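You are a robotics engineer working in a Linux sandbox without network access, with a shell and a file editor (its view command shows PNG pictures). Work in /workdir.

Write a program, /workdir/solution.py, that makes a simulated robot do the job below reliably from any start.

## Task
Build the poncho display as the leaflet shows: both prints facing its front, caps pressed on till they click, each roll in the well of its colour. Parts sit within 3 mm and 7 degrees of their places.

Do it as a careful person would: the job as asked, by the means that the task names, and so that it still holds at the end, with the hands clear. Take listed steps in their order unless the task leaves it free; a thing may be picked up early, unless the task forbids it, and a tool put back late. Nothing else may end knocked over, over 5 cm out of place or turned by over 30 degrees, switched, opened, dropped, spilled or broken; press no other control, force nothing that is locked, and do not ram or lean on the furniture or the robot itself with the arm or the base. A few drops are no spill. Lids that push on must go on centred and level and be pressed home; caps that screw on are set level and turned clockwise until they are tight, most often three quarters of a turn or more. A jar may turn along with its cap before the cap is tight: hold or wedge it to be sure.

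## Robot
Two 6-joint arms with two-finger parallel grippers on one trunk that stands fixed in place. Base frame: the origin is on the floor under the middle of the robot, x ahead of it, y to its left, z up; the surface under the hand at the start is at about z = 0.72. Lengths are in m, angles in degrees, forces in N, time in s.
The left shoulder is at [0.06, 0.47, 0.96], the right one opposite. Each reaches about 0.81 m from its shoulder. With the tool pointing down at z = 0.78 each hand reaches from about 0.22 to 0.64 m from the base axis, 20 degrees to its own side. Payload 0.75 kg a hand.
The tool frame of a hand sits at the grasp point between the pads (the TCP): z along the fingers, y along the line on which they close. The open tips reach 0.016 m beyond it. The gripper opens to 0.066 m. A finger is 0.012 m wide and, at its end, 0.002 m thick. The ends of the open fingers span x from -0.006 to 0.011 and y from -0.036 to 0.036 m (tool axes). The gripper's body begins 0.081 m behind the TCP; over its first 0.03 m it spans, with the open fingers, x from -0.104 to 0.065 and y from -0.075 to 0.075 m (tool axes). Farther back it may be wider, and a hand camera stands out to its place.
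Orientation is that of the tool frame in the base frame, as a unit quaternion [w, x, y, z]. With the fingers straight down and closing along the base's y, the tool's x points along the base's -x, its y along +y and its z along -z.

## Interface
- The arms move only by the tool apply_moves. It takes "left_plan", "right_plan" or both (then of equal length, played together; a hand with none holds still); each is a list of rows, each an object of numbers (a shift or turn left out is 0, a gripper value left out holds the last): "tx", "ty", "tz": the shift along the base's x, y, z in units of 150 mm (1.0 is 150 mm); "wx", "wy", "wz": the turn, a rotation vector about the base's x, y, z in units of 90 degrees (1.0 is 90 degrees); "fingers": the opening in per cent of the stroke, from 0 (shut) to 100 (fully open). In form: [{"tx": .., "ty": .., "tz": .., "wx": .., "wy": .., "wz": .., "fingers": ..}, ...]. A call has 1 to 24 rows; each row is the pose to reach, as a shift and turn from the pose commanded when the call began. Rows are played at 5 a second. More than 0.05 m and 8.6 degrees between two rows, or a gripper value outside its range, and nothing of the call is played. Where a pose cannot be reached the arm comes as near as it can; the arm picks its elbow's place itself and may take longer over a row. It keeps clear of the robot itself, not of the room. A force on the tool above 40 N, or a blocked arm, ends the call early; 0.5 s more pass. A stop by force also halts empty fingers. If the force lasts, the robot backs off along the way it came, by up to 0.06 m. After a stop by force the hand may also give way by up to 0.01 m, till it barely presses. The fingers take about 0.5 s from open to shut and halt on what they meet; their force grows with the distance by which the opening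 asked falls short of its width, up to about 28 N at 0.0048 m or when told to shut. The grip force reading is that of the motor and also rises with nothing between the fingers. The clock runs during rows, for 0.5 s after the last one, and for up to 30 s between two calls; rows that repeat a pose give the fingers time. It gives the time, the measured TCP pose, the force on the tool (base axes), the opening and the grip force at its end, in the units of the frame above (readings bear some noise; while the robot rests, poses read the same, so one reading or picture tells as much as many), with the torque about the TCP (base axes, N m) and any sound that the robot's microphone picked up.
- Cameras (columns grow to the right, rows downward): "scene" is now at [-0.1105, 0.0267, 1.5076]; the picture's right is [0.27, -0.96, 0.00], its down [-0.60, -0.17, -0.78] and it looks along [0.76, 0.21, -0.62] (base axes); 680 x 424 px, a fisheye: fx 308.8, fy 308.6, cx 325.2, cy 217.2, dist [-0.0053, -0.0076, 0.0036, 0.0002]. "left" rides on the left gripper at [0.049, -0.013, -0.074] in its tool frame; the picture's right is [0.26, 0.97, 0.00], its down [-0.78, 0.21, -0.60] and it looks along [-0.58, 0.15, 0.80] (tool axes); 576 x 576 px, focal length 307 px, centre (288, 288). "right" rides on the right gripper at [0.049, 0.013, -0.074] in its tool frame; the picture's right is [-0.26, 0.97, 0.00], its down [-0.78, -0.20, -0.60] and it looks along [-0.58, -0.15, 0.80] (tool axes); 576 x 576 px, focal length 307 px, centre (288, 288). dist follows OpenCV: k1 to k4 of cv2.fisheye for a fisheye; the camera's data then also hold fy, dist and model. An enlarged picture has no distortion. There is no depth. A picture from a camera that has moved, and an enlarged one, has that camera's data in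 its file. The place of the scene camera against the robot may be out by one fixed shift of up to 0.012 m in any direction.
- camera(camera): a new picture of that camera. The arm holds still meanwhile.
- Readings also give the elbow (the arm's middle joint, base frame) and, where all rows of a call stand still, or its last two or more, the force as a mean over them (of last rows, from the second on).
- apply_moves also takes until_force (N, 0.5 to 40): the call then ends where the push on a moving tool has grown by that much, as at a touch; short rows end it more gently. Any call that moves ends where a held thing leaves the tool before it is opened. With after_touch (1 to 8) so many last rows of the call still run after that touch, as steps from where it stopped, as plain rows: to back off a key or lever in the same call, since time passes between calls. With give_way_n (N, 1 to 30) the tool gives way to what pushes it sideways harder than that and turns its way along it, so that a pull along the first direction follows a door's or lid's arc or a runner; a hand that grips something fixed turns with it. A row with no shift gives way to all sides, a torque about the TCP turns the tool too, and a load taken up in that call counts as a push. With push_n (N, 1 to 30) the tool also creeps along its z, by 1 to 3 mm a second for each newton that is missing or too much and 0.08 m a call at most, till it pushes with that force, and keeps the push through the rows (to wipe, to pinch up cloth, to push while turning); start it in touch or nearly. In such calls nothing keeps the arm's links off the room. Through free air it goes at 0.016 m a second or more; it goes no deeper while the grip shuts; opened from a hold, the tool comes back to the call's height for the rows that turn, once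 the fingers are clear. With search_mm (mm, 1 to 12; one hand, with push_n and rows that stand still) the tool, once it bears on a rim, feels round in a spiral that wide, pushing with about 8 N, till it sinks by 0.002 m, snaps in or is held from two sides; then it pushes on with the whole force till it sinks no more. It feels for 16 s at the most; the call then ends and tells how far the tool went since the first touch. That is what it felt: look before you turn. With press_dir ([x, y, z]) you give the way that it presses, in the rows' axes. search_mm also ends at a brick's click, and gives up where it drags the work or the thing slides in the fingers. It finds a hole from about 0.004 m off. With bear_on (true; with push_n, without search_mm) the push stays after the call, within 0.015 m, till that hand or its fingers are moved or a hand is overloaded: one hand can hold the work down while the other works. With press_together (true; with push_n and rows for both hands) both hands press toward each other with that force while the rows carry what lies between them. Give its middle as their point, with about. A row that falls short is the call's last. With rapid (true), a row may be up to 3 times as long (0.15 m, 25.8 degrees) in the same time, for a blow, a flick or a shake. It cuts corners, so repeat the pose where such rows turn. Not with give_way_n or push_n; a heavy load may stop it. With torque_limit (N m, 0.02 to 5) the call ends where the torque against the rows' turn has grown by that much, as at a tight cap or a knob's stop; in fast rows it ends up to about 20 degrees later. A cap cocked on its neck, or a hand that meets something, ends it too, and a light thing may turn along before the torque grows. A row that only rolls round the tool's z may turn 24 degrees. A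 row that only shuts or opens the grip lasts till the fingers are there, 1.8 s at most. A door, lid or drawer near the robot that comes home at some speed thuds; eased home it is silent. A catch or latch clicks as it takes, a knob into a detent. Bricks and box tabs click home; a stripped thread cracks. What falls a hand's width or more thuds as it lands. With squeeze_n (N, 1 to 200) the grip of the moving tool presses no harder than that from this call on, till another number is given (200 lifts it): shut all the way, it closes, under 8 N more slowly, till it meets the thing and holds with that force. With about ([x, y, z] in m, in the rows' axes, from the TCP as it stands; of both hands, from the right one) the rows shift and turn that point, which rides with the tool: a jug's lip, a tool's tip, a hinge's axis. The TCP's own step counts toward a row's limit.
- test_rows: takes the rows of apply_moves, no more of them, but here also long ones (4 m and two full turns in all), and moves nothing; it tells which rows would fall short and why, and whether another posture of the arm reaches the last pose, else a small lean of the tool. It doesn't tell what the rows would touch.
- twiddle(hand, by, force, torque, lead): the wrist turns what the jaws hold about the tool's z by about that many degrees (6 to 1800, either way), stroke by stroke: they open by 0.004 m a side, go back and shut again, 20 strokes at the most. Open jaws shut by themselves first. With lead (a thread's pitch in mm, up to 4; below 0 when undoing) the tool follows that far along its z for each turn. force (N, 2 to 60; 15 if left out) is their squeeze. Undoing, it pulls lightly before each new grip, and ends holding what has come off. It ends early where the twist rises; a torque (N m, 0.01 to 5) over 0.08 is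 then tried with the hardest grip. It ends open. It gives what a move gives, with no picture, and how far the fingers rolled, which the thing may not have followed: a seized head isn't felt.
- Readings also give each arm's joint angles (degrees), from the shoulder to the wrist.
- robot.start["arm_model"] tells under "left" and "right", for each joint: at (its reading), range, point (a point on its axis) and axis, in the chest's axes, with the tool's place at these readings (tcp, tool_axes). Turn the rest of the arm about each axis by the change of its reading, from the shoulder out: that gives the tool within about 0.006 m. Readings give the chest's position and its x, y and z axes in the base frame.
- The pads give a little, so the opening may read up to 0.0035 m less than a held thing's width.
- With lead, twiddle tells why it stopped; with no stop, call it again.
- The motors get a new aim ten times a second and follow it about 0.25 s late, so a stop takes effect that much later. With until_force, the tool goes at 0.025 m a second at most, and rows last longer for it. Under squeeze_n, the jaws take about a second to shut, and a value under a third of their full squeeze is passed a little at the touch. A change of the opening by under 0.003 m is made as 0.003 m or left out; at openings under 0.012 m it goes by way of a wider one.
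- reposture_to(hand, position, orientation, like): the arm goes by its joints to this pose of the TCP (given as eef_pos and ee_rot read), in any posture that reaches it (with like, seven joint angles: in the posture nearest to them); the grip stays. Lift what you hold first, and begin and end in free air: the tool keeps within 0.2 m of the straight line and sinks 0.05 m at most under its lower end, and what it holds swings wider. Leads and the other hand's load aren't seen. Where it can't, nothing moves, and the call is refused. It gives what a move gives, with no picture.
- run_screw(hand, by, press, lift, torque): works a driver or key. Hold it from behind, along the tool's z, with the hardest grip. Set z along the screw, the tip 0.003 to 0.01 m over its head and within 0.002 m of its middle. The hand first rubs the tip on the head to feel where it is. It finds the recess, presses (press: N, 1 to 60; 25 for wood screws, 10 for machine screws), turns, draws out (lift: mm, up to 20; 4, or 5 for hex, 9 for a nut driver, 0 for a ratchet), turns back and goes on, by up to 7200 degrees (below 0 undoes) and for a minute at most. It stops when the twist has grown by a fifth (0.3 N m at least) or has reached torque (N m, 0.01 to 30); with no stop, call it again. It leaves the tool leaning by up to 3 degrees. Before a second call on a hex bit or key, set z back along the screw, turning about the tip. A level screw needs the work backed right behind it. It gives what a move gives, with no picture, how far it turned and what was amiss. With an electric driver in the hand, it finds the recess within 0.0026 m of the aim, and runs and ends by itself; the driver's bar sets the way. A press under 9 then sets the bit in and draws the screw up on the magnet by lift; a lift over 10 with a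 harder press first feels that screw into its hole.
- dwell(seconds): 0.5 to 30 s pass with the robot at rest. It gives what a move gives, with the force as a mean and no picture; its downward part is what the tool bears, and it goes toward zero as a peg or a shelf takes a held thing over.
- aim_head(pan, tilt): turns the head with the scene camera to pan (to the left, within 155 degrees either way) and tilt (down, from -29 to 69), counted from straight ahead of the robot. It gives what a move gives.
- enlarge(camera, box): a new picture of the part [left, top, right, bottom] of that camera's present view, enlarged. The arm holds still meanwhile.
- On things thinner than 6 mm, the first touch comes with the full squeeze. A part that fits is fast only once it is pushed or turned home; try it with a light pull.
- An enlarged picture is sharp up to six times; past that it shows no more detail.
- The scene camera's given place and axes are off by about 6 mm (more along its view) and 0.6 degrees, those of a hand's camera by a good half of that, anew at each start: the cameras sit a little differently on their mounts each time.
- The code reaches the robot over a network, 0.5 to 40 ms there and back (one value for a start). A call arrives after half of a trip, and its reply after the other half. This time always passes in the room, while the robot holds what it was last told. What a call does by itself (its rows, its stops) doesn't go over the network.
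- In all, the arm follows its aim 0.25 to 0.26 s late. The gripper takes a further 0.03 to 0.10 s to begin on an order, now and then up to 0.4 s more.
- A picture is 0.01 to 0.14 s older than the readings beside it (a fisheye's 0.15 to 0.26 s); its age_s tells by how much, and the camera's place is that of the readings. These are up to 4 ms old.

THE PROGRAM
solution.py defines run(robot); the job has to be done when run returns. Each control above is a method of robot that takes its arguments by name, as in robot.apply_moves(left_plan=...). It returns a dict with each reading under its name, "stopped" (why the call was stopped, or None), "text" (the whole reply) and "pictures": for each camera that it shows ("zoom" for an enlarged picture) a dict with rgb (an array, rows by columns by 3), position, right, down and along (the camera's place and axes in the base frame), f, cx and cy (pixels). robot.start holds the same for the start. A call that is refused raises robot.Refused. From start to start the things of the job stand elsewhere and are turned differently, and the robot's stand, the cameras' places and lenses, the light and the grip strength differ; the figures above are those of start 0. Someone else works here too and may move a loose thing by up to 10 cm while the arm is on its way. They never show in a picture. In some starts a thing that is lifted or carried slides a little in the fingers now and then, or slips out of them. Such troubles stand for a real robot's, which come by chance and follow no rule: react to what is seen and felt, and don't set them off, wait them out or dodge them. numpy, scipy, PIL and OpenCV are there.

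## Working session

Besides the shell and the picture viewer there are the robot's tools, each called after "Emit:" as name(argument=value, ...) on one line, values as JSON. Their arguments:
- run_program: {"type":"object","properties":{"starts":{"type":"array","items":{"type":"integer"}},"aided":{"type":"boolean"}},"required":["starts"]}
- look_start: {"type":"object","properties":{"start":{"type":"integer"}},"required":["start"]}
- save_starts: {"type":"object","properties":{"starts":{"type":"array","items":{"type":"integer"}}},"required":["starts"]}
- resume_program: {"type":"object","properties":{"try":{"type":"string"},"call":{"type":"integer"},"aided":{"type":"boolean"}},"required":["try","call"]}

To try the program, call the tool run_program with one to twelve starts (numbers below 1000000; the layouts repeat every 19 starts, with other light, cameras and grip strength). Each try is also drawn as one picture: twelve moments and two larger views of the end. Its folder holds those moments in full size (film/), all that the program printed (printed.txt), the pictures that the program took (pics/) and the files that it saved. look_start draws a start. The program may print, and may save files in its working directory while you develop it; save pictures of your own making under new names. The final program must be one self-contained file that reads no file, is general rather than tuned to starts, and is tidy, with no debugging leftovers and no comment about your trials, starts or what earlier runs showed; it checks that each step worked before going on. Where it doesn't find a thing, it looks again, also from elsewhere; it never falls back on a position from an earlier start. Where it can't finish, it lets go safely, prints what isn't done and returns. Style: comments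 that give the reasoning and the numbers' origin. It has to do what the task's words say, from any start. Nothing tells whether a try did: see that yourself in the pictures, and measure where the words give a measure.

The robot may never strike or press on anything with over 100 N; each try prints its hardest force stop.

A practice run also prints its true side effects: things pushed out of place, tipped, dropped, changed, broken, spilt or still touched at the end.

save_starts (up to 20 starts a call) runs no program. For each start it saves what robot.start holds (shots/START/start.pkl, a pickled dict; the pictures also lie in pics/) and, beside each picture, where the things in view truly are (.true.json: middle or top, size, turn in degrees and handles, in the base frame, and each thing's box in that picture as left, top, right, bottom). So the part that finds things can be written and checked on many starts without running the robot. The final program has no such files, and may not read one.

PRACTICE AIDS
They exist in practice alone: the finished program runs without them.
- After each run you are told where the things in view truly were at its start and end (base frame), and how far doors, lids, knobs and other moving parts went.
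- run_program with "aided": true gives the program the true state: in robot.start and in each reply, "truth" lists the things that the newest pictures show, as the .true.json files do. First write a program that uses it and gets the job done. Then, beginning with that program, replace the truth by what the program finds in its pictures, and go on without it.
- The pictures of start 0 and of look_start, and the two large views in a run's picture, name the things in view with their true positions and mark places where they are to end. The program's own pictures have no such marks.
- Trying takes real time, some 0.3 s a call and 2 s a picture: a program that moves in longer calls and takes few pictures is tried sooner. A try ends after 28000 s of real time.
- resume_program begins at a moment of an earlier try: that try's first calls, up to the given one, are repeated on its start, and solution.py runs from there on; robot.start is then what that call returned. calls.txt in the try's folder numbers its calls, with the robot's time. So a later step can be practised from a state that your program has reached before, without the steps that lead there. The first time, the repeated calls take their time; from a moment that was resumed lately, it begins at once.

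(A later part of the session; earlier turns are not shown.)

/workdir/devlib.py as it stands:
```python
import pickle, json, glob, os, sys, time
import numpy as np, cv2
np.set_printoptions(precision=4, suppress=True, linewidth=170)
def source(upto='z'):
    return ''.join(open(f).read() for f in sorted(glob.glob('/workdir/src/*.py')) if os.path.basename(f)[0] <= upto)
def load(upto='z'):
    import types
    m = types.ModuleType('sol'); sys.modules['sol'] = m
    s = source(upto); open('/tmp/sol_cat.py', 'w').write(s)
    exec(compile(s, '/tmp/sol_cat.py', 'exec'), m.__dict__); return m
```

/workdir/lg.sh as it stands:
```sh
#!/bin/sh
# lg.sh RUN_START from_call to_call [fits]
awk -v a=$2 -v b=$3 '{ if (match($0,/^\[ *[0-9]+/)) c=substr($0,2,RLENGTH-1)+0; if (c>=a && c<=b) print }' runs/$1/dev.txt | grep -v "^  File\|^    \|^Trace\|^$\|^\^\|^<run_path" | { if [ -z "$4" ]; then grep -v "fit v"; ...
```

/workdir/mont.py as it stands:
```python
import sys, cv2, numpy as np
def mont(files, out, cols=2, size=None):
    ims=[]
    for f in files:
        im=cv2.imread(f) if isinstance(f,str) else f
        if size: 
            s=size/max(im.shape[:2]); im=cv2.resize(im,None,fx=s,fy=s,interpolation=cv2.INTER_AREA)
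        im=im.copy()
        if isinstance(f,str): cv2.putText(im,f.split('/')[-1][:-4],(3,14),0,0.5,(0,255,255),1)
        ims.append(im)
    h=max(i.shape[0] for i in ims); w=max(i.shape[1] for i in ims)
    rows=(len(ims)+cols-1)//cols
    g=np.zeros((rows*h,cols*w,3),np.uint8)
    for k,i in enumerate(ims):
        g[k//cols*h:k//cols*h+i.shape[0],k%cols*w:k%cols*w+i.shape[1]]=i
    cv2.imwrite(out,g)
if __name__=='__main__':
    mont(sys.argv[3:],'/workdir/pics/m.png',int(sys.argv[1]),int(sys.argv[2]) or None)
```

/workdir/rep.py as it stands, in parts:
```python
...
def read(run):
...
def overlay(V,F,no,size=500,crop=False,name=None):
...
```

```bash
cd /workdir; grep -E "STEP|LEG|BURDEN|LOSE|FIND .* at|text:" runs/022_start147/dev.txt | awk '!/STEP (1|2|3|4) /' | cut -c1-170 | sed -n '1,140p'
```

```text
[  6     4s] FIND board at [0.491, 0.059, 0.729] yaw 91 tilt 0 2.1s cpu
[  8     4s] FIND plinth at [0.555, 0.044, 0.769] yaw 71 tilt 0 4.6s cpu
[  9     4s] FIND sign at [0.501, -0.163, 0.729] yaw -179 tilt 0 4.0s cpu
[ 10     4s] FIND red roll at [0.389, 0.296, 0.729] yaw -0 tilt 0 0.4s cpu
[ 11     4s] FIND orange roll at [0.569, 0.299, 0.729] yaw -0 tilt 0 0.4s cpu
[ 12     4s] FIND yellow roll at [0.479, 0.297, 0.729] yaw -0 tilt 0 0.5s cpu
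[ 13     4s] FIND green roll at [0.387, 0.386, 0.729] yaw 0 tilt 0 0.4s cpu
[ 14     4s] FIND blue roll at [0.567, 0.389, 0.729] yaw -0 tilt 0 0.4s cpu
[ 15     4s] FIND purple roll at [0.477, 0.388, 0.729] yaw -0 tilt 0 0.4s cpu
[ 16     4s] FIND strip at [0.377, 0.055, 0.729] yaw -89 tilt 0 1.2s cpu
[ 17     4s] FIND post at [0.493, -0.244, 0.729] yaw -179 tilt 0 1.8s cpu
[ 18     4s] FIND post at [0.579, -0.243, 0.729] yaw -179 tilt 0 1.7s cpu
[ 19     4s] FIND cap at [0.384, -0.215, 0.729] yaw 0 tilt 0 0.5s cpu
[ 20     4s] FIND cap at [0.385, -0.281, 0.729] yaw 0 tilt 0 0.7s cpu
[ 53    76s] STEP 5 place_plinth []
[ 54    76s] LEG strip cost 10.2 right shift [x0 z33 lean33 head180] -> [x-80 z33 lean55 head-0 rolled] 0.2s cpu
[ 54    76s] BURDEN [0.568, 0.034] 70 12.2 0.2s cpu
[ 54    76s] LEG strip cost inf  0.1s cpu
[ 54    76s] BURDEN [0.499, 0.029] 90 26.1 0.1s cpu
[ 54    76s] LEG strip cost inf  0.1s cpu
[ 54    76s] BURDEN [0.5, 0.044] 90 26.3 0.1s cpu
[ 54    76s] LEG strip cost inf  0.1s cpu
[ 54    76s] BURDEN [0.5, 0.059] 90 26.6 0.1s cpu
[ 54    76s] LEG strip cost inf  0.1s cpu
[ 54    76s] BURDEN [0.514, 0.029] 90 27.0 0.1s cpu
[ 54    76s] LEG strip cost inf  0.1s cpu
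[ 54    76s] BURDEN [0.5, 0.074] 90 27.1 0.1s cpu
[ 54    76s] LEG strip cost inf  0.1s cpu
[ 54    76s] BURDEN [0.515, 0.044] 90 27.3 0.1s cpu
[ 54    76s] LEG strip cost inf  0.1s cpu
[ 54    76s] BURDEN [0.515, 0.059] 90 27.6 0.1s cpu
[ 54    76s] LEG strip cost inf  0.1s cpu
[ 54    76s] BURDEN [0.51, 0.084] 90 28.0 0.1s cpu
[ 54    76s] LEG strip cost 13.8 left shift [x-27 z33 lean0 head180] -> [x80 z33 lean44 head180] 0.2s cpu
[ 54    76s] BURDEN [0.529, 0.029] 90 5.6 0.2s cpu
[ 54    76s] LEG strip cost 21.7 left shift [x-27 z33 lean0 head0] -> [x27 z33 lean33 head180 rolled] 0.2s cpu
[ 54    76s] BURDEN [0.52, 0.074] 90 8.1 0.2s cpu
[ 54    76s] LEG strip cost 13.1 left shift [x-27 z33 lean0 head180] -> [x80 z33 lean44 head180] 0.2s cpu
[ 54    76s] BURDEN [0.53, 0.044] 90 5.6 0.2s cpu
[ 54    76s] LEG strip cost 12.5 left shift [x-27 z33 lean0 head180] -> [x53 z33 lean44 head180] 0.2s cpu
[ 54    76s] BURDEN [0.53, 0.059] 90 5.7 0.2s cpu
[ 54    76s] LEG strip cost 11.3 left shift [x-27 z33 lean11 head180 rolled] -> [x80 z33 lean22 head180 rolled] 0.2s cpu
[ 54    76s] BURDEN [0.53, 0.084] 90 6.1 0.2s cpu
[ 54    76s] LEG strip cost inf  0.1s cpu
[ 54    76s] BURDEN [0.544, 0.029] 90 29.4 0.1s cpu
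[124   156s] LEG strip cost 25.2 right shift [x0 z33 lean22 head180] -> [x-80 z33 lean55 head-0 rolled] 0.2s cpu
[124   156s] BURDEN [0.53, 0.036] 86 9.3 0.2s cpu
[124   156s] LEG strip cost inf  0.1s cpu
[124   156s] BURDEN [0.5, 0.028] 90 26.1 0.1s cpu
[124   156s] LEG strip cost inf  0.1s cpu
[124   156s] BURDEN [0.5, 0.043] 90 26.3 0.1s cpu
[124   156s] LEG strip cost inf  0.1s cpu
[124   156s] BURDEN [0.5, 0.058] 90 26.6 0.1s cpu
[124   156s] LEG strip cost inf  0.1s cpu
[124   156s] BURDEN [0.515, 0.028] 90 27.0 0.1s cpu
[124   156s] LEG strip cost inf  0.1s cpu
[124   156s] BURDEN [0.5, 0.073] 90 27.0 0.1s cpu
[124   156s] LEG strip cost inf  0.1s cpu
[124   156s] BURDEN [0.515, 0.043] 90 27.3 0.1s cpu
[124   156s] LEG strip cost inf  0.1s cpu
[124   156s] BURDEN [0.515, 0.058] 90 27.6 0.1s cpu
[124   156s] LEG strip cost inf  0.1s cpu
[124   156s] BURDEN [0.51, 0.083] 90 28.0 0.1s cpu
[124   156s] LEG strip cost 13.8 left shift [x-27 z33 lean0 head180] -> [x80 z33 lean44 head180] 0.2s cpu
[124   156s] BURDEN [0.53, 0.028] 90 5.6 0.2s cpu
[124   156s] LEG strip cost 21.0 left shift [x-27 z33 lean0 head0] -> [x27 z33 lean33 head180 rolled] 0.2s cpu
[124   156s] BURDEN [0.52, 0.073] 90 7.9 0.2s cpu
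[124   156s] LEG strip cost 13.1 left shift [x-27 z33 lean0 head180] -> [x80 z33 lean44 head180] 0.2s cpu
[124   156s] BURDEN [0.53, 0.043] 90 5.6 0.2s cpu
[124   156s] LEG strip cost 12.5 left shift [x-27 z33 lean0 head180] -> [x53 z33 lean44 head180] 0.2s cpu
[124   156s] BURDEN [0.53, 0.058] 90 5.7 0.2s cpu
[124   156s] LEG strip cost 11.4 left shift [x-27 z33 lean11 head180 rolled] -> [x80 z33 lean22 head180 rolled] 0.3s cpu
[124   156s] BURDEN [0.53, 0.083] 90 6.1 0.3s cpu
[124   156s] LEG strip cost inf  0.1s cpu
[124   156s] BURDEN [0.545, 0.028] 90 29.4 0.1s cpu
[166   209s] LEG strip cost 22.9 left shift [x-27 z33 lean0 head180] -> [x80 z33 lean44 head180] 0.2s cpu
[166   209s] BURDEN [0.529, 0.036] 87 8.5 0.2s cpu
[166   209s] LEG strip cost inf  0.1s cpu
[166   209s] BURDEN [0.5, 0.029] 90 26.1 0.1s cpu
[166   209s] LEG strip cost inf  0.1s cpu
[166   209s] BURDEN [0.5, 0.044] 90 26.4 0.1s cpu
[166   209s] LEG strip cost inf  0.1s cpu
[166   209s] BURDEN [0.5, 0.059] 90 26.7 0.1s cpu
[166   209s] LEG strip cost inf  0.1s cpu
[166   209s] BURDEN [0.515, 0.029] 90 27.1 0.1s cpu
[166   209s] LEG strip cost inf  0.1s cpu
[166   209s] BURDEN [0.5, 0.074] 90 27.1 0.1s cpu
[166   209s] LEG strip cost inf  0.1s cpu
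[166   209s] BURDEN [0.515, 0.044] 90 27.3 0.1s cpu
[166   209s] LEG strip cost inf  0.1s cpu
[166   209s] BURDEN [0.515, 0.059] 90 27.6 0.1s cpu
[166   209s] LEG strip cost inf  0.1s cpu
[166   209s] BURDEN [0.51, 0.084] 90 28.0 0.1s cpu
[166   209s] LEG strip cost 13.8 left shift [x-27 z33 lean0 head180] -> [x80 z33 lean44 head180] 0.3s cpu
[166   209s] BURDEN [0.53, 0.029] 90 5.6 0.3s cpu
[166   209s] LEG strip cost 20.3 left shift [x-27 z33 lean0 head0] -> [x27 z33 lean33 head180 rolled] 0.2s cpu
[166   209s] BURDEN [0.52, 0.074] 90 7.7 0.2s cpu
[166   209s] LEG strip cost 13.1 left shift [x-27 z33 lean0 head180] -> [x80 z33 lean44 head180] 0.2s cpu
[166   209s] BURDEN [0.53, 0.044] 90 5.6 0.2s cpu
[166   209s] LEG strip cost 12.5 left shift [x-27 z33 lean0 head180] -> [x53 z33 lean44 head180] 0.2s cpu
[166   209s] BURDEN [0.53, 0.059] 90 5.8 0.2s cpu
[166   209s] LEG strip cost 11.4 left shift [x-27 z33 lean11 head180 rolled] -> [x80 z33 lean22 head180 rolled] 0.2s cpu
[166   209s] BURDEN [0.53, 0.084] 90 6.2 0.2s cpu
[166   209s] LEG strip cost inf  0.1s cpu
[166   209s] BURDEN [0.545, 0.029] 90 29.5 0.1s cpu
[202   255s] LEG strip cost 22.3 left shift [x-27 z33 lean0 head180] -> [x80 z33 lean44 head180] 0.2s cpu
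[202   255s] BURDEN [0.529, 0.036] 87 8.3 0.2s cpu
[202   255s] LEG strip cost inf  0.1s cpu
[202   255s] BURDEN [0.5, 0.029] 90 26.2 0.1s cpu
[202   255s] LEG strip cost inf  0.1s cpu
[202   255s] BURDEN [0.5, 0.044] 90 26.4 0.1s cpu
[202   255s] LEG strip cost inf  0.1s cpu
[202   255s] BURDEN [0.5, 0.059] 90 26.7 0.1s cpu
[202   255s] LEG strip cost inf  0.1s cpu
[202   255s] BURDEN [0.515, 0.029] 90 27.1 0.1s cpu
[202   255s] LEG strip cost inf  0.1s cpu
[202   255s] BURDEN [0.5, 0.074] 90 27.1 0.1s cpu
[202   255s] LEG strip cost inf  0.1s cpu
[202   255s] BURDEN [0.515, 0.044] 90 27.3 0.1s cpu
[202   255s] LEG strip cost inf  0.1s cpu
[202   255s] BURDEN [0.515, 0.059] 90 27.6 0.1s cpu
[202   255s] LEG strip cost inf  0.1s cpu
[202   255s] BURDEN [0.51, 0.084] 90 28.0 0.1s cpu
[202   255s] LEG strip cost 13.8 left shift [x-27 z33 lean0 head180] -> [x80 z33 lean44 head180] 0.3s cpu
[202   255s] BURDEN [0.53, 0.029] 90 5.7 0.3s cpu
[202   255s] LEG strip cost 19.7 left shift [x-27 z33 lean0 head0] -> [x27 z33 lean33 head180 rolled] 0.2s cpu
[202   255s] BURDEN [0.52, 0.074] 90 7.6 0.2s cpu
[202   255s] LEG strip cost 13.1 left shift [x-27 z33 lean0 head180] -> [x80 z33 lean44 head180] 0.2s cpu
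[202   255s] BURDEN [0.53, 0.044] 90 5.7 0.2s cpu
[202   255s] LEG strip cost 12.5 left shift [x-27 z33 lean0 head180] -> [x53 z33 lean44 head180] 0.2s cpu
[202   255s] BURDEN [0.53, 0.059] 90 5.8 0.2s cpu
[202   255s] LEG strip cost 11.4 left shift [x-27 z33 lean11 head180 rolled] -> [x80 z33 lean22 head180 rolled] 0.2s cpu
[202   255s] BURDEN [0.53, 0.084] 90 6.2 0.2s cpu
[202   255s] LEG strip cost inf  0.1s cpu
[202   255s] BURDEN [0.545, 0.029] 90 29.5 0.1s cpu
[240   302s] LEG strip cost 22.3 left shift [x-27 z33 lean0 head180] -> [x80 z33 lean44 head180] 0.2s cpu
[240   302s] BURDEN [0.531, 0.035] 87 8.3 0.2s cpu
[240   302s] LEG strip cost inf  0.1s cpu
[240   302s] BURDEN [0.501, 0.028] 90 26.2 0.1s cpu
[240   302s] LEG strip cost inf  0.1s cpu
```

```bash
cd /workdir; grep -E "STEP|LEG [^s]|LOSE|text:|HOOK" runs/022_start147/dev.txt | awk '!/STEP (1|2|3|4) /' | cut -c1-150 | uniq -f3 | sed -n '1,75p'; echo; ./lg.sh 022_start147 124 166 | grep -E "HAUL|CONFIRM|fit v" | cut -c1-150 | head -32
```

```text
[ 53    76s] STEP 5 place_plinth []
[ 54    76s] HOOK left well 125 cost 2.3 x2 z2 lean34 head0 0.0s cpu
[ 54    76s] HOOK left well 75 cost 2.8 x1 z2 lean34 head-60 0.0s cpu
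[ 54    76s] HOOK right well -125 cost 3.4 x3 z0 lean44 head-15 0.1s cpu
[ 54    76s] HOOK right well -75 cost 2.3 x2 z2 lean34 head30 0.0s cpu
[124   156s] HOOK left well 125 cost 0.3 x2 z3 lean10 head-30 0.1s cpu
[124   156s] HOOK left well 75 cost 0.6 x1 z3 lean22 head-30 0.1s cpu
[124   156s] HOOK right well -125 cost 3.3 x3 z0 lean44 head-15 0.1s cpu
[124   156s] HOOK right well -75 cost 1.8 x2 z2 lean34 head15 0.1s cpu
[166   209s] HOOK left well 125 cost 0.3 x2 z3 lean10 head-30 0.1s cpu
[166   209s] HOOK left well 75 cost 0.6 x1 z3 lean22 head-30 0.1s cpu
[166   209s] HOOK right well -125 cost 3.3 x3 z0 lean44 head-15 0.0s cpu
[166   209s] HOOK right well -75 cost 1.8 x2 z2 lean34 head15 0.0s cpu
[202   255s] HOOK left well 125 cost 0.3 x2 z3 lean10 head-30 0.1s cpu
[202   255s] HOOK left well 75 cost 0.6 x1 z3 lean22 head-30 0.1s cpu
[202   255s] HOOK right well -125 cost 3.3 x3 z0 lean44 head-15 0.1s cpu
[202   255s] HOOK right well -75 cost 1.8 x2 z2 lean34 head15 0.0s cpu
[240   302s] HOOK left well 125 cost 0.3 x2 z3 lean10 head-30 0.1s cpu
[240   302s] HOOK left well 75 cost 0.6 x1 z3 lean22 head-30 0.1s cpu
[240   302s] HOOK right well -125 cost 3.3 x3 z0 lean44 head-15 0.1s cpu
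[240   302s] HOOK right well -75 cost 1.8 x2 z2 lean34 head15 0.1s cpu
[252   326s] STEP 6 fit_post [1]
[253   326s] LEG post cost 5.2 right rest [x0 z130 lean60 head180] -> [x0 z90 lean60 head90] 0.5s cpu
[270   358s] LEG post cost 0.5 left home [x0 z90 lean60 head90] 0.1s cpu
[295   411s] STEP 7 fit_post [0]
[296   411s] LEG post cost 0.5 right home [x0 z90 lean25 head-90] 0.1s cpu
[322   465s] STEP 8 fit_sign []
[360   535s] STEP 9 fit_cap [1]
[361   535s] LEG cap cost 9.1 right rest [x2 z19 lean0 head0] -> [x2 z19 lean0 head0] 0.3s cpu
[378   562s] LEG cap cost 4.2 left home [x-0 z22 lean30 head-75] 0.1s cpu
[398   596s]    text: apply_moves ['heard: snap'] None
[413   617s] STEP 10 fit_cap [0]
[414   617s] LEG cap cost 1.2 right home [x1 z20 lean10 head-60] 0.1s cpu
[434   651s]    text: apply_moves ['heard: snap'] None
[449   670s] STEP 11 fit_strip []
[502   774s] STEP 12 place_plinth []
[503   774s] LEG red roll cost 5.6 left rest [x0 z55 lean12 head30] -> [x0 z55 lean49 head0] 1.4s cpu
[503   774s] LEG orange roll cost 12.9 left rest [x0 z55 lean12 head15 rolled] -> [x0 z87 lean67 head0] 0.8s cpu
[503   774s] LEG yellow roll cost inf  0.5s cpu
[503   774s] LEG green roll cost 10.2 left home [x-2 z93 lean22 head45 rolled] 0.6s cpu
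[503   774s] LEG blue roll cost 9.0 left home [x0 z87 lean12 head15 rolled] 0.6s cpu
[503   774s] LEG purple roll cost 4.2 left home [x0 z64 lean49 head-90] 0.6s cpu
[503   774s] STEP 13 fit_roll [1]
[504   774s] LEG orange roll cost 12.9 left rest [x0 z55 lean12 head15 rolled] -> [x0 z87 lean67 head0] 0.9s cpu
[524   822s] LEG orange roll cost 9.1 right home [x0 z64 lean67 head90] 0.6s cpu
[549   879s] STEP 14 fit_roll [0]
[550   879s] LEG red roll cost 5.7 left rest [x0 z55 lean12 head30] -> [x0 z55 lean49 head0] 1.2s cpu
[568   915s] LEG red roll cost 1.8 right home [x0 z55 lean67 head90] 0.7s cpu
[591   964s] STEP 15 fit_roll [2]
[592   964s] LEG yellow roll cost inf  0.4s cpu
[592   964s] LEG yellow roll cost inf  0.5s cpu
[592   964s] LOSE yellow roll at [0.497, 0.288, 0.729] yaw -0 tilt 0 0.0s cpu
[598   979s] LEG yellow roll cost inf  0.4s cpu
[601   984s] LOSE yellow roll at [0.494, 0.287, 0.729] yaw 0 tilt 0 0.0s cpu
[604   987s] LEG yellow roll cost inf  0.6s cpu
[604   987s] LEG yellow roll cost inf  0.7s cpu
[607   992s] LEG yellow roll cost inf  0.4s cpu
[607   992s] LEG yellow roll cost inf  0.5s cpu
[607   992s] LOSE yellow roll at [0.494, 0.287, 0.729] yaw -0 tilt 0 0.0s cpu
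[610   996s] LEG yellow roll cost inf  0.6s cpu
[613  1000s] LEG yellow roll cost inf  0.4s cpu
[613  1000s] LEG yellow roll cost inf  0.6s cpu
[613  1000s] LOSE yellow roll at [0.494, 0.287, 0.729] yaw 0 tilt 0 0.0s cpu
[616  1004s] LEG yellow roll cost inf  0.5s cpu
[619  1009s] LEG yellow roll cost inf  0.6s cpu
[619  1009s] LEG yellow roll cost inf  0.4s cpu
[619  1009s] LOSE yellow roll at [0.494, 0.287, 0.729] yaw -0 tilt 0 0.0s cpu
[622  1012s] LEG yellow roll cost inf  0.5s cpu
[622  1012s] LEG yellow roll cost inf  0.4s cpu
[625  1017s] LEG yellow roll cost inf  0.6s cpu
[625  1017s] LEG yellow roll cost inf  0.4s cpu
[625  1017s] LOSE yellow roll at [0.494, 0.287, 0.729] yaw -0 tilt 0 0.0s cpu
[628  1020s] LEG yellow roll cost inf  0.5s cpu
[628  1020s] LEG yellow roll cost inf  0.4s cpu
[630  1025s] STEP 16 withdraw []

[124 156s] CONFIRM plinth 68
[128 167s] CONFIRM plinth 70
[132 174s] CONFIRM plinth 68
[134 178s] HAUL left lag 1.8 err [-0.4 -1.8 -1.3] force [0. 0. 0.] F [17.0,-11.0,-6.6]
[135 178s] HAUL right lag 3.3 err [-2.5 2.1 -1. ] force [0. 0. 0.] F [13.7,16.3,-7.8]
[136 179s] HAUL left lag 1.1 err [0.3 1. -1.1] force [-0.1 0.2 0. ] F [15.2,-9.8,-6.2]
[137 180s] HAUL right lag 3.4 err [-2.5 2.3 -0.1] force [0.3 0. 0. ] F [0.0,2.0,-8.0]
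[138 181s] HAUL left lag 0.4 err [0.4 0.1 1. ] force [-0.1 0.1 0. ] F [-1.2,0.2,-6.4]
[139 182s] HAUL right lag 0.7 err [0.5 0.6 1.7] force [0.5 -0. 0. ] F [-12.5,-13.1,4.7]
[142 184s] CONFIRM plinth 54
[143 186s] HAUL left lag 6.3 err [4.9 4. 2.3] force [0. 0. 0.] F [20.4,-12.4,-7.1]
[144 187s] HAUL right lag 8.6 err [-5.2 6.9 1.6] force [0. 0. 0.] F [12.9,17.7,-8.4]
[145 188s] HAUL left lag 7.2 err [5.4 4.8 2.5] force [-0.7 0.1 0. ] F [7.9,-2.5,1.8]
[146 189s] HAUL right lag 9.3 err [-5.6 7.5 1.9] force [0.2 -0.5 0. ] F [-13.3,-10.8,6.9]
[147 190s] HAUL left lag 6.8 err [4.6 5. 2.5] force [-1.5 0.1 0. ] F [-3.7,6.4,3.7]
[148 190s] HAUL right lag 9.3 err [-5.5 7.5 1.6] force [0.4 -1. 0. ] F [-7.3,-3.1,5.7]
[149 191s] HAUL left lag 6.9 err [4.7 5. 2.4] force [-2. -0. 0.] F [-9.1,10.5,3.8]
[150 192s] HAUL right lag 9.4 err [-5.6 7.5 1.2] force [0.5 -1.6 0. ] F [3.3,11.5,4.2]
[151 193s] HAUL left lag 6.8 err [4.7 4.9 2.3] force [-2.5 -0.2 0. ] F [5.3,1.8,5.7]
[152 194s] HAUL right lag 9.5 err [-5.6 7.7 1.2] force [0.7 -2.1 0. ] F [-6.9,-0.7,5.8]
[153 195s] HAUL left lag 6.9 err [4.6 5. 2.4] force [-3. -0.3 0. ] F [13.4,-3.2,7.9]
[154 196s] HAUL right lag 9.3 err [-5.6 7.4 1.3] force [0.8 -2.7 0. ] F [-4.9,3.5,4.7]
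[155 197s] HAUL left lag 6.6 err [4.4 4.9 2.4] force [-3.5 -0.4 0. ] F [-0.6,8.5,6.1]
[156 198s] HAUL right lag 8.8 err [-5.7 6.7 1.7] force [1. -3.2 0. ] F [-13.0,-4.6,5.7]
[157 199s] HAUL left lag 6.1 err [3.9 4.7 2.3] force [-4. -0.5 0. ] F [9.2,1.5,6.8]
[158 200s] HAUL right lag 8.9 err [-5.8 6.8 1.3] force [1.3 -3.5 0. ] F [-6.7,4.5,7.8]
[159 201s] HAUL left lag 6.1 err [3.9 4.7 2.3] force [-4.3 -0.7 0. ] F [7.1,4.4,6.1]
[160 202s] HAUL right lag 8.8 err [-5.8 6.7 1.3] force [1.7 -3.9 0. ] F [-5.2,7.7,7.7]
[163 204s] CONFIRM plinth 53
[166 209s] CONFIRM plinth 71
```

```bash
cd /workdir; n=$(grep -n "held thing left" runs/022_start147/dev.txt | head -1 | cut -d: -f1); sed -n "$((n-40)),$((n+4))p" runs/022_start147/dev.txt | grep -v "fit v" | cut -c1-190; for s in 132 126; do echo == $s; n=$(grep -n "does not sit right" runs/022_start$s/dev.txt | head -1 | cut -d: -f1); sed -n "$((n-50)),$((n+40))p" runs/022_start$s/dev.txt | grep -E "SITS|HEIGHT|CONFIRM|LEG|GRIP" | cut -c1-150; done
```

```text
[656  1069s] CONFIRM plinth 16 0.2s cpu
[656  1069s] CONFIRM green roll 0 0.1s cpu
[656  1069s] SITS green roll True [  -0.    0.    0.    0.    0. -135.] 0.0s cpu
[656  1069s] CHECKPOINT step17 cpu 225
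[656  1069s] STEP 18 fit_roll [4]
[657  1069s] SITS blue roll False [274.9 -21.4 -19.8  -0.   -0.1 -85.5] 0.0s cpu
[657  1069s] LEG blue roll cost 20.7 left home [x0 z87 lean67 head-75] 0.4s cpu
[659  1078s]    l move 9.3s to [0.575, 0.422, 0.836] err [ 0.6 -0.2 -0.1] dq [ 0.02  0.03  0.05  0.25 -0.14 -0.1 ] w=58.5 F=[1.4, 1.1, 3.7]
[661  1078s] CONFIRM blue roll 89 0.4s cpu
[662  1081s]    l move 2.7s to [0.584, 0.377, 0.818] err [-0.9 -0.3 -0.2] dq [ 0.04 -0.23  0.48  0.12 -0.27 -0.38] w=58.5 F=[-11.1, -1.6, 4.1]
[663  1082s] GRIP left 0 -> 36.3 0.0s cpu
[664  1084s]    l move 1.9s to [0.584, 0.376, 0.848] err [-0.6 -1.3 -1.6] dq [ 0.14  0.06  0.29  0.25 -0.23 -0.27] w=33.7 F=[10.3, 1.8, -8.5]
[666  1084s] CONFIRM blue roll 62 grip [x2 z102 lean61 head-75] [92.3 -0.2 44.8] 3.8s cpu
[667  1090s]    l move 6.1s to [0.584, 0.375, 0.866] err [-0.4 -1.3 -0.9] dq [ 0.14  0.01  0.21  0.19 -0.16 -0.26] w=33.7 F=[11.4, 1.1, -8.6]
[669  1096s]    l move 5.4s to [0.42, 0.2, 1.1] err [-1.  -0.9 -1.5] dq [ 0.19  0.01  0.16 -0.14 -0.1  -0.16] w=33.7 F=[11.6, -2.1, -0.1]
[671  1096s] CONFIRM blue roll 78 grip [x2 z102 lean61 head-75] [92.4 -0.1 44.3] 1.1s cpu
[671  1096s] LEG blue roll cost 24.3 left rest [x2 z102 lean61 head-75] -> [x-2 z93 lean22 head0 rolled] 0.4s cpu
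[672  1100s]    text: apply_moves ['heard: thud, thud', 'stopped in row 4 (left hand): the held thing left the tool; the commanded pose is now the measured one'] 
[673  1101s]    reposture left 0.7s moved [ 0.   0.2 -0.2]
[674  1102s]    reposture right 0.7s moved [0. 0. 0.]
[674  1102s]    l move 5.8s to [0.361, 0.03, 0.856] err [ 41.9 159.2 199.1] dq [ -48.31  -25.33  -10.91  172.64   32.39 -223.19] w=0.0 F=[-0.7, -0.2, -1.7]
[674  1102s] TROUBLE ^^^^^^^^^^^^^^^^^^^
== 132
[194   274s] HEIGHT_OVER post -3.8 rel [-0.6 -1.1 -3.8 -0.   0.1  0. ] 0.0s cpu
[194   274s] HEIGHT_OVER post -3.8 rel [-0.6 -1.1 -3.8 -0.   0.1  0. ] 0.0s cpu
[194   274s] HEIGHT_OVER post -3.8 rel [-0.6 -1.1 -3.8 -0.   0.1  0. ] 0.0s cpu
[195   276s] HEIGHT_OVER post 0.5 rel [ 0.4  0.6  0.4  0.2  0.2 -0.1] 0.0s cpu
[195   276s] HEIGHT_OVER post 0.5 rel [ 0.4  0.6  0.4  0.2  0.2 -0.1] 0.0s cpu
[195   276s] HEIGHT_OVER post 0.5 rel [ 0.4  0.6  0.4  0.2  0.2 -0.1] 0.0s cpu
[197   276s] CONFIRM post 21 grip [x-0 z96 lean46 head89] [68.   1.3 67.7] 0.8s cpu
[197   276s] CONFIRM plinth 40 0.2s cpu
[197   276s] HEIGHT_OVER post -19.4 rel [ -0.2   1.9 -19.6   0.9   0.5   0. ] 0.0s cpu
[197   276s] HEIGHT_OVER post -19.4 rel [ -0.2   1.9 -19.6   0.9   0.5   0. ] 0.0s cpu
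[198   278s] GRIP left 46 -> 45.9 0.0s cpu
[201   280s] CONFIRM plinth 48 0.3s cpu
[201   280s] CONFIRM post 37 0.3s cpu
[201   280s] CONFIRM post 41 0.7s cpu
[201   280s] SITS post False [   0.5    0.4    0.6   -0.3   -0.4 -179.5] 0.0s cpu
[202   283s] GRIP left 58 -> 57.9 0.0s cpu
[204   285s] SITS post False [   0.5    0.4    0.6   -0.3   -0.4 -179.5] 0.0s cpu
[204   285s] LEG post cost 4.7 left rest [x0 z90 lean37 head-90] -> [x0 z90 lean49 head0] 0.7s cpu
[207   288s] CONFIRM post 22 0.2s cpu
[207   288s] CONFIRM post 29 0.7s cpu
[209   293s] GRIP left 0 -> 21.1 0.0s cpu
[212   295s] CONFIRM post 32 grip [x-0 z90 lean37 head-90] [52.6  0.7 73.4] 2.9s cpu
== 126
[195   293s] HEIGHT_OVER post -2.9 rel [ 0.8  1.2 -2.9  0.1 -0.2 -0.1] 0.0s cpu
[195   293s] HEIGHT_OVER post -2.9 rel [ 0.8  1.2 -2.9  0.1 -0.2 -0.1] 0.0s cpu
[195   293s] HEIGHT_OVER post -2.9 rel [ 0.8  1.2 -2.9  0.1 -0.2 -0.1] 0.0s cpu
[196   295s] HEIGHT_OVER post 1.3 rel [ 0.8 -0.6  1.2 -0.3 -0.1  0.1] 0.0s cpu
[196   295s] HEIGHT_OVER post 1.3 rel [ 0.8 -0.6  1.2 -0.3 -0.1  0.1] 0.0s cpu
[196   295s] HEIGHT_OVER post 1.3 rel [ 0.8 -0.6  1.2 -0.3 -0.1  0.1] 0.0s cpu
[198   295s] CONFIRM post 26 grip [x-0 z66 lean42 head-90] [49.8  0.1 44.4] 1.3s cpu
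[198   295s] CONFIRM plinth 50 0.2s cpu
[198   295s] HEIGHT_OVER post -18.4 rel [  0.1   0.5 -18.6   0.2   0.7   0.1] 0.0s cpu
[198   295s] HEIGHT_OVER post -18.4 rel [  0.1   0.5 -18.6   0.2   0.7   0.1] 0.0s cpu
[199   298s] GRIP right 46 -> 45.9 0.0s cpu
[202   300s] CONFIRM plinth 49 0.3s cpu
[202   300s] CONFIRM post 28 0.3s cpu
[202   300s] CONFIRM post 40 0.7s cpu
[202   300s] SITS post False [ -0.1   0.5  -0.1   0.7  -0.4 179.8] 0.0s cpu
[203   303s] GRIP right 58 -> 58.0 0.0s cpu
[205   305s] SITS post False [ -0.1   0.5  -0.1   0.7  -0.4 179.8] 0.0s cpu
[205   305s] LEG post cost 4.3 right rest [x0 z90 lean25 head180] -> [x0 z50 lean49 head-90] 0.6s cpu
[209   314s] CONFIRM post 13 1.4s cpu
[209   314s] CONFIRM post 85 0.8s cpu
[209   314s] LEG post cost 0.2 right home [x0 z70 lean60 head-90] 0.1s cpu
[213   325s] CONFIRM post 57 0.3s cpu
[213   325s] CONFIRM post 58 0.7s cpu
[215   329s] GRIP right 0 -> 20.9 0.0s cpu
```

```bash
cd /workdir; ./lg.sh 022_start126 201 213 | grep -E "fit v.* post|CONFIRM post|LEG|SITS" | cut -c1-130; echo; ./lg.sh 022_start132 150 300 | grep -E "CONFIRM post|LEG|SITS|STEP" | cut -c1-130;  ./lg.sh 022_start132 201 207 | grep -E "fit v.* post" | cut -c1-130
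```

```text
[202 300s] CONFIRM post 28
[202 300s] CONFIRM post 40
[202 300s] SITS post False [-0.1 0.5 -0.1 0.7 -0.4 179.8]
[205 305s] SITS post False [-0.1 0.5 -0.1 0.7 -0.4 179.8]
[205 305s] LEG post cost 4.3 right rest [x0 z90 lean25 head180] -> [x0 z50 lean49 head-90]
[209 314s] CONFIRM post 13
[209 314s] CONFIRM post 85
[209 314s] LEG post cost 0.2 right home [x0 z70 lean60 head-90]
[213 325s] CONFIRM post 57
[213 325s] CONFIRM post 58

[154 192s] LEG strip cost 1.5 right home [x0 z33 lean0 head0]
[154 192s] STEP 6 fit_post [0]
[155 192s] SITS post False [477.8 40.5 -20.8 -0.3 -0.2 -89.4]
[155 192s] LEG post cost 4.5 right rest [x0 z70 lean37 head-90] -> [x0 z90 lean49 head90]
[160 206s] CONFIRM post 111
[160 206s] CONFIRM post 110
[165 212s] CONFIRM post 86 grip [x0 z69 lean37 head-89] [40.4 -0.4 55.9]
[168 220s] CONFIRM post 88 grip [x1 z70 lean37 head-89] [40.7 -0.8 56.9]
[173 227s] CONFIRM post 90
[173 227s] CONFIRM post 95
[173 227s] LEG post cost 0.3 left home [x0 z90 lean49 head90]
[177 238s] CONFIRM post 102
[177 238s] CONFIRM post 102
[182 244s] CONFIRM post 83 grip [x-0 z91 lean49 head90] [67.8 -0. 60.3]
[187 257s] CONFIRM post 27 grip [x-0 z96 lean46 head89] [68.6 0.9 66.8]
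[191 262s] CONFIRM post 26 grip [x-0 z96 lean46 head89] [68.7 0.9 66.9]
[197 276s] CONFIRM post 21 grip [x-0 z96 lean46 head89] [68. 1.3 67.7]
[201 280s] CONFIRM post 37
[201 280s] CONFIRM post 41
[201 280s] SITS post False [0.5 0.4 0.6 -0.3 -0.4 -179.5]
[204 285s] SITS post False [0.5 0.4 0.6 -0.3 -0.4 -179.5]
[204 285s] LEG post cost 4.7 left rest [x0 z90 lean37 head-90] -> [x0 z90 lean49 head0]
[207 288s] CONFIRM post 22
[207 288s] CONFIRM post 29
[212 295s] CONFIRM post 32 grip [x-0 z90 lean37 head-90] [52.6 0.7 73.4]
[216 304s] CONFIRM post 50 grip [x-0 z91 lean37 head-90] [53.1 0.7 73.6]
[221 311s] CONFIRM post 57
[221 311s] CONFIRM post 55
[221 311s] LEG post cost 0.5 left home [x0 z110 lean49 head0]
[225 319s] CONFIRM post 30
[225 319s] CONFIRM post 48
[225 319s] LEG post cost 0.5 left home [x0 z110 lean60 head90]
[229 328s] CONFIRM post 98
[229 328s] CONFIRM post 100
[234 335s] CONFIRM post 82 grip [x-0 z111 lean60 head90] [95.6 -0.5 55.7]
[239 349s] CONFIRM post 18 grip [x-0 z111 lean60 head90] [95.3 -0.2 56.2]
[245 362s] CONFIRM post 22 grip [x-0 z111 lean59 head90] [94.5 0.6 57.7]
[249 366s] CONFIRM post 29
[249 366s] CONFIRM post 29
[249 366s] SITS post True [-0.3 0.2 -0.3 -0. 0.2 0.8]
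[249 366s] STEP 7 fit_post [1]
[250 366s] SITS post False [-199.4 43.8 -20.1 0.3 -0.1 90.7]
[250 366s] LEG post cost 0.2 right home [x0 z70 lean60 head-90]
[255 380s] CONFIRM post 108
[255 380s] CONFIRM post 109
[260 386s] CONFIRM post 108 grip [x-0 z69 lean60 head-90] [60.7 -0.2 33.9]
[265 401s] CONFIRM post 35 grip [x0 z70 lean60 head-90] [60.8 -0.2 34.2]
[271 416s] CONFIRM post 30 grip [x0 z70 lean61 head-90] [60.8 -0.6 34.2]
[275 421s] CONFIRM post 49
[275 421s] CONFIRM post 49
[275 421s] SITS post True [-0.2 0.3 0.4 0.2 0. 0.2]
[275 421s] STEP 8 fit_sign []
[276 421s] SITS sign False [258.8 -36.6 -40. -0.2 -0.3 -89.4]
[276 421s] LEG sign cost 3.0 right home [x68 z120 lean55 head180 rolled]
[291 455s] CONFIRM post 50
[291 455s] CONFIRM post 46
[294 459s] SITS sign False [-11.4 0.2 161.1 -0.3 -0.9 0. ]
[299 465s] LEG sign cost 0.4 right home [x73 z122 lean51 head-180 rolled]
```

```bash
cd /workdir; cat lg.sh; grep -E "^\[20[29] " runs/022_start126/dev.txt | grep -E "post" | cut -c1-130; echo; grep -E "^\[(201|225) " runs/022_start132/dev.txt | grep -E "post" | cut -c1-130
```

```text
#!/bin/sh
# lg.sh RUN_START from_call to_call [fits]
awk -v a=$2 -v b=$3 '{ if (match($0,/^\[ *[0-9]+/)) c=substr($0,2,RLENGTH-1)+0; if (c>=a && c<=b) print }' runs/$1/dev.txt | grep -v "^  File\|^    \|^Trace\|^$\|^\^\|^<run_path" | { if [ -z "$4" ]; then grep -v "fit v"; else cat; fi; } | sed 's/ dq \[[^]]*\]//; s/ [0-9.]*s cpu//; s/  */ /g; s/\[ /[/g; s/, /,/g' | cut -c1-170
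[202   300s]    fit v82 r post n=73 share=0.88 d=[-0.2  0.5 -0.1  0.1  0.4 -0.2] 0.3s
[202   300s]    fit v83 s post n=0 share=0.00 d=[0. 0. 0. 0. 0. 0.] 0.0s
[202   300s] CONFIRM post 28 0.3s cpu
[202   300s]    fit v82 r post n=71 share=0.88 d=[ 0.   0.3 -0.   0.1 -0.   0. ] 0.2s
[202   300s]    fit v83 s post n=0 share=0.00 d=[0. 0. 0. 0. 0. 0.] 0.0s
[202   300s]    fit v82 r post n=122 share=0.58 d=[ 0.2  0.   0.   0.  -0.1 -0.1] 0.2s
[202   300s]    fit v83 s post n=0 share=0.00 d=[0. 0. 0. 0. 0. 0.] 0.0s
[202   300s]    fit v82 r post n=109 share=0.87 d=[-0.  -0.2 -0.  -0.1  0.   0.1] 0.1s
[202   300s]    fit v83 s post n=0 share=0.00 d=[0. 0. 0. 0. 0. 0.] 0.0s
[202   300s]    fit v82 r post n=71 share=0.86 d=[-0.3  0.  -0.  -0.   0.1  0. ] 0.1s
[202   300s]    fit v83 s post n=0 share=0.00 d=[0. 0. 0. 0. 0. 0.] 0.0s
[202   300s] CONFIRM post 40 0.7s cpu
[202   300s] SITS post False [ -0.1   0.5  -0.1   0.7  -0.4 179.8] 0.0s cpu
[209   314s]    fit v85 r post n=163 share=0.50 d=[ 0.9  0.6  0.6  0.3  0.2 -0. ] 0.2s
[209   314s]    fit v86 s post n=141 share=0.59 d=[-0.4  0.2  0.   0.   0.1  0.1] 0.1s
[209   314s]    fit v85 r post n=163 share=0.48 d=[ 1.   0.7  0.6  0.3  0.2 -0.1] 0.5s
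[209   314s]    fit v86 s post n=133 share=0.54 d=[ 1.5  1.3 -0.3  0.4  0.3 -6.5] 0.5s
[209   314s] CONFIRM post 13 1.4s cpu
[209   314s]    fit v85 r post n=174 share=0.54 d=[-0.2  0.1  0.   0.   0.1 -0.1] 0.2s
[209   314s]    fit v86 s post n=141 share=0.59 d=[ 0.2  0.  -0.  -0.  -0.1  0. ] 0.0s
[209   314s]    fit v85 r post n=108 share=0.72 d=[ 0.   0.1  0.   0.1 -0.   0.1] 0.1s
[209   314s]    fit v86 s post n=137 share=0.64 d=[ 0. -0. -0. -0.  0. -0.] 0.0s
[209   314s]    fit v85 r post n=106 share=0.91 d=[ 0.  -0.   0.1 -0.  -0.1  0. ] 0.1s
[209   314s]    fit v86 s post n=169 share=0.78 d=[-0.  -0.  -0.1  0.   0.1  0. ] 0.0s
[209   314s]    fit v85 r post n=113 share=0.77 d=[-0.   0.   0.1 -0.1  0.  -0.1] 0.1s
[209   314s]    fit v86 s post n=196 share=0.50 d=[-0.  -0.1 -0.   0.1 -0.  -0.1] 0.0s
[209   314s] CONFIRM post 85 0.8s cpu
[209   314s] LEG post cost 0.2 right home [x0 z70 lean60 head-90] 0.1s cpu

[201   280s]    fit v70 l post n=160 share=0.94 d=[ 0.4  0.4  0.6 -0.2  0.2  0.4] 0.2s
[201   280s]    fit v71 s post n=0 share=0.00 d=[0. 0. 0. 0. 0. 0.] 0.0s
[201   280s] CONFIRM post 37 0.3s cpu
[201   280s]    fit v70 l post n=71 share=0.94 d=[-0.   0.3  0.   0.2  0.  -0. ] 0.1s
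[201   280s]    fit v71 s post n=0 share=0.00 d=[0. 0. 0. 0. 0. 0.] 0.0s
[201   280s]    fit v70 l post n=72 share=0.89 d=[ 0.1 -0.  -0.  -0.   0.1 -0. ] 0.1s
[201   280s]    fit v71 s post n=0 share=0.00 d=[0. 0. 0. 0. 0. 0.] 0.0s
[201   280s]    fit v70 l post n=110 share=0.87 d=[-0.  -0.1 -0.   0.1  0.   0. ] 0.2s
[201   280s]    fit v71 s post n=0 share=0.00 d=[0. 0. 0. 0. 0. 0.] 0.0s
[201   280s]    fit v70 l post n=161 share=0.72 d=[-0.1  0.   0.   0.  -0.   0. ] 0.1s
[201   280s]    fit v71 s post n=0 share=0.00 d=[0. 0. 0. 0. 0. 0.] 0.0s
[201   280s] CONFIRM post 41 0.7s cpu
[201   280s] SITS post False [   0.5    0.4    0.6   -0.3   -0.4 -179.5] 0.0s cpu
[225   319s]    fit v81 l post n=73 share=0.91 d=[ 2.3 -0.2  1.3  0.1  0.2 -0.3] 0.2s
[225   319s]    fit v82 s post n=0 share=0.00 d=[0. 0. 0. 0. 0. 0.] 0.0s
[225   319s] CONFIRM post 30 0.3s cpu
[225   319s]    fit v81 l post n=77 share=0.92 d=[ 0.1  0.   0.1 -0.   0.1  0. ] 0.2s
[225   319s]    fit v82 s post n=0 share=0.00 d=[0. 0. 0. 0. 0. 0.] 0.0s
[225   319s]    fit v81 l post n=83 share=0.90 d=[ 0.  -0.1  0.2  0.1  0.   0. ] 0.1s
[225   319s]    fit v82 s post n=0 share=0.00 d=[0. 0. 0. 0. 0. 0.] 0.0s
[225   319s]    fit v81 l post n=130 share=0.90 d=[-0.1 -0.1  0.4 -0.  -0.1  0. ] 0.1s
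[225   319s]    fit v82 s post n=0 share=0.00 d=[0. 0. 0. 0. 0. 0.] 0.0s
[225   319s]    fit v81 l post n=165 share=0.88 d=[-0.   0.1  0.1 -0.  -0.   0. ] 0.1s
[225   319s]    fit v82 s post n=0 share=0.00 d=[0. 0. 0. 0. 0. 0.] 0.0s
[225   319s] CONFIRM post 48 0.7s cpu
[225   319s] LEG post cost 0.5 left home [x0 z110 lean60 head90] 0.1s cpu
```

```bash
cd /workdir; python3 - <<'EOF'
from rep import *
out=[]
for run,no in (('022_start126',82),('022_start132',70)):
    V,F,M=read(run); fs=[f for f in F if f[1]==no and f[2]=='post']
    out+=[overlay(V,F,no,480,name='none'),overlay(V,[fs[1]],no,480),overlay(V,[fs[3]],no,480)]
mont(out,'/workdir/pics/m.png',3)
EOF
```

```text
(no output)
```

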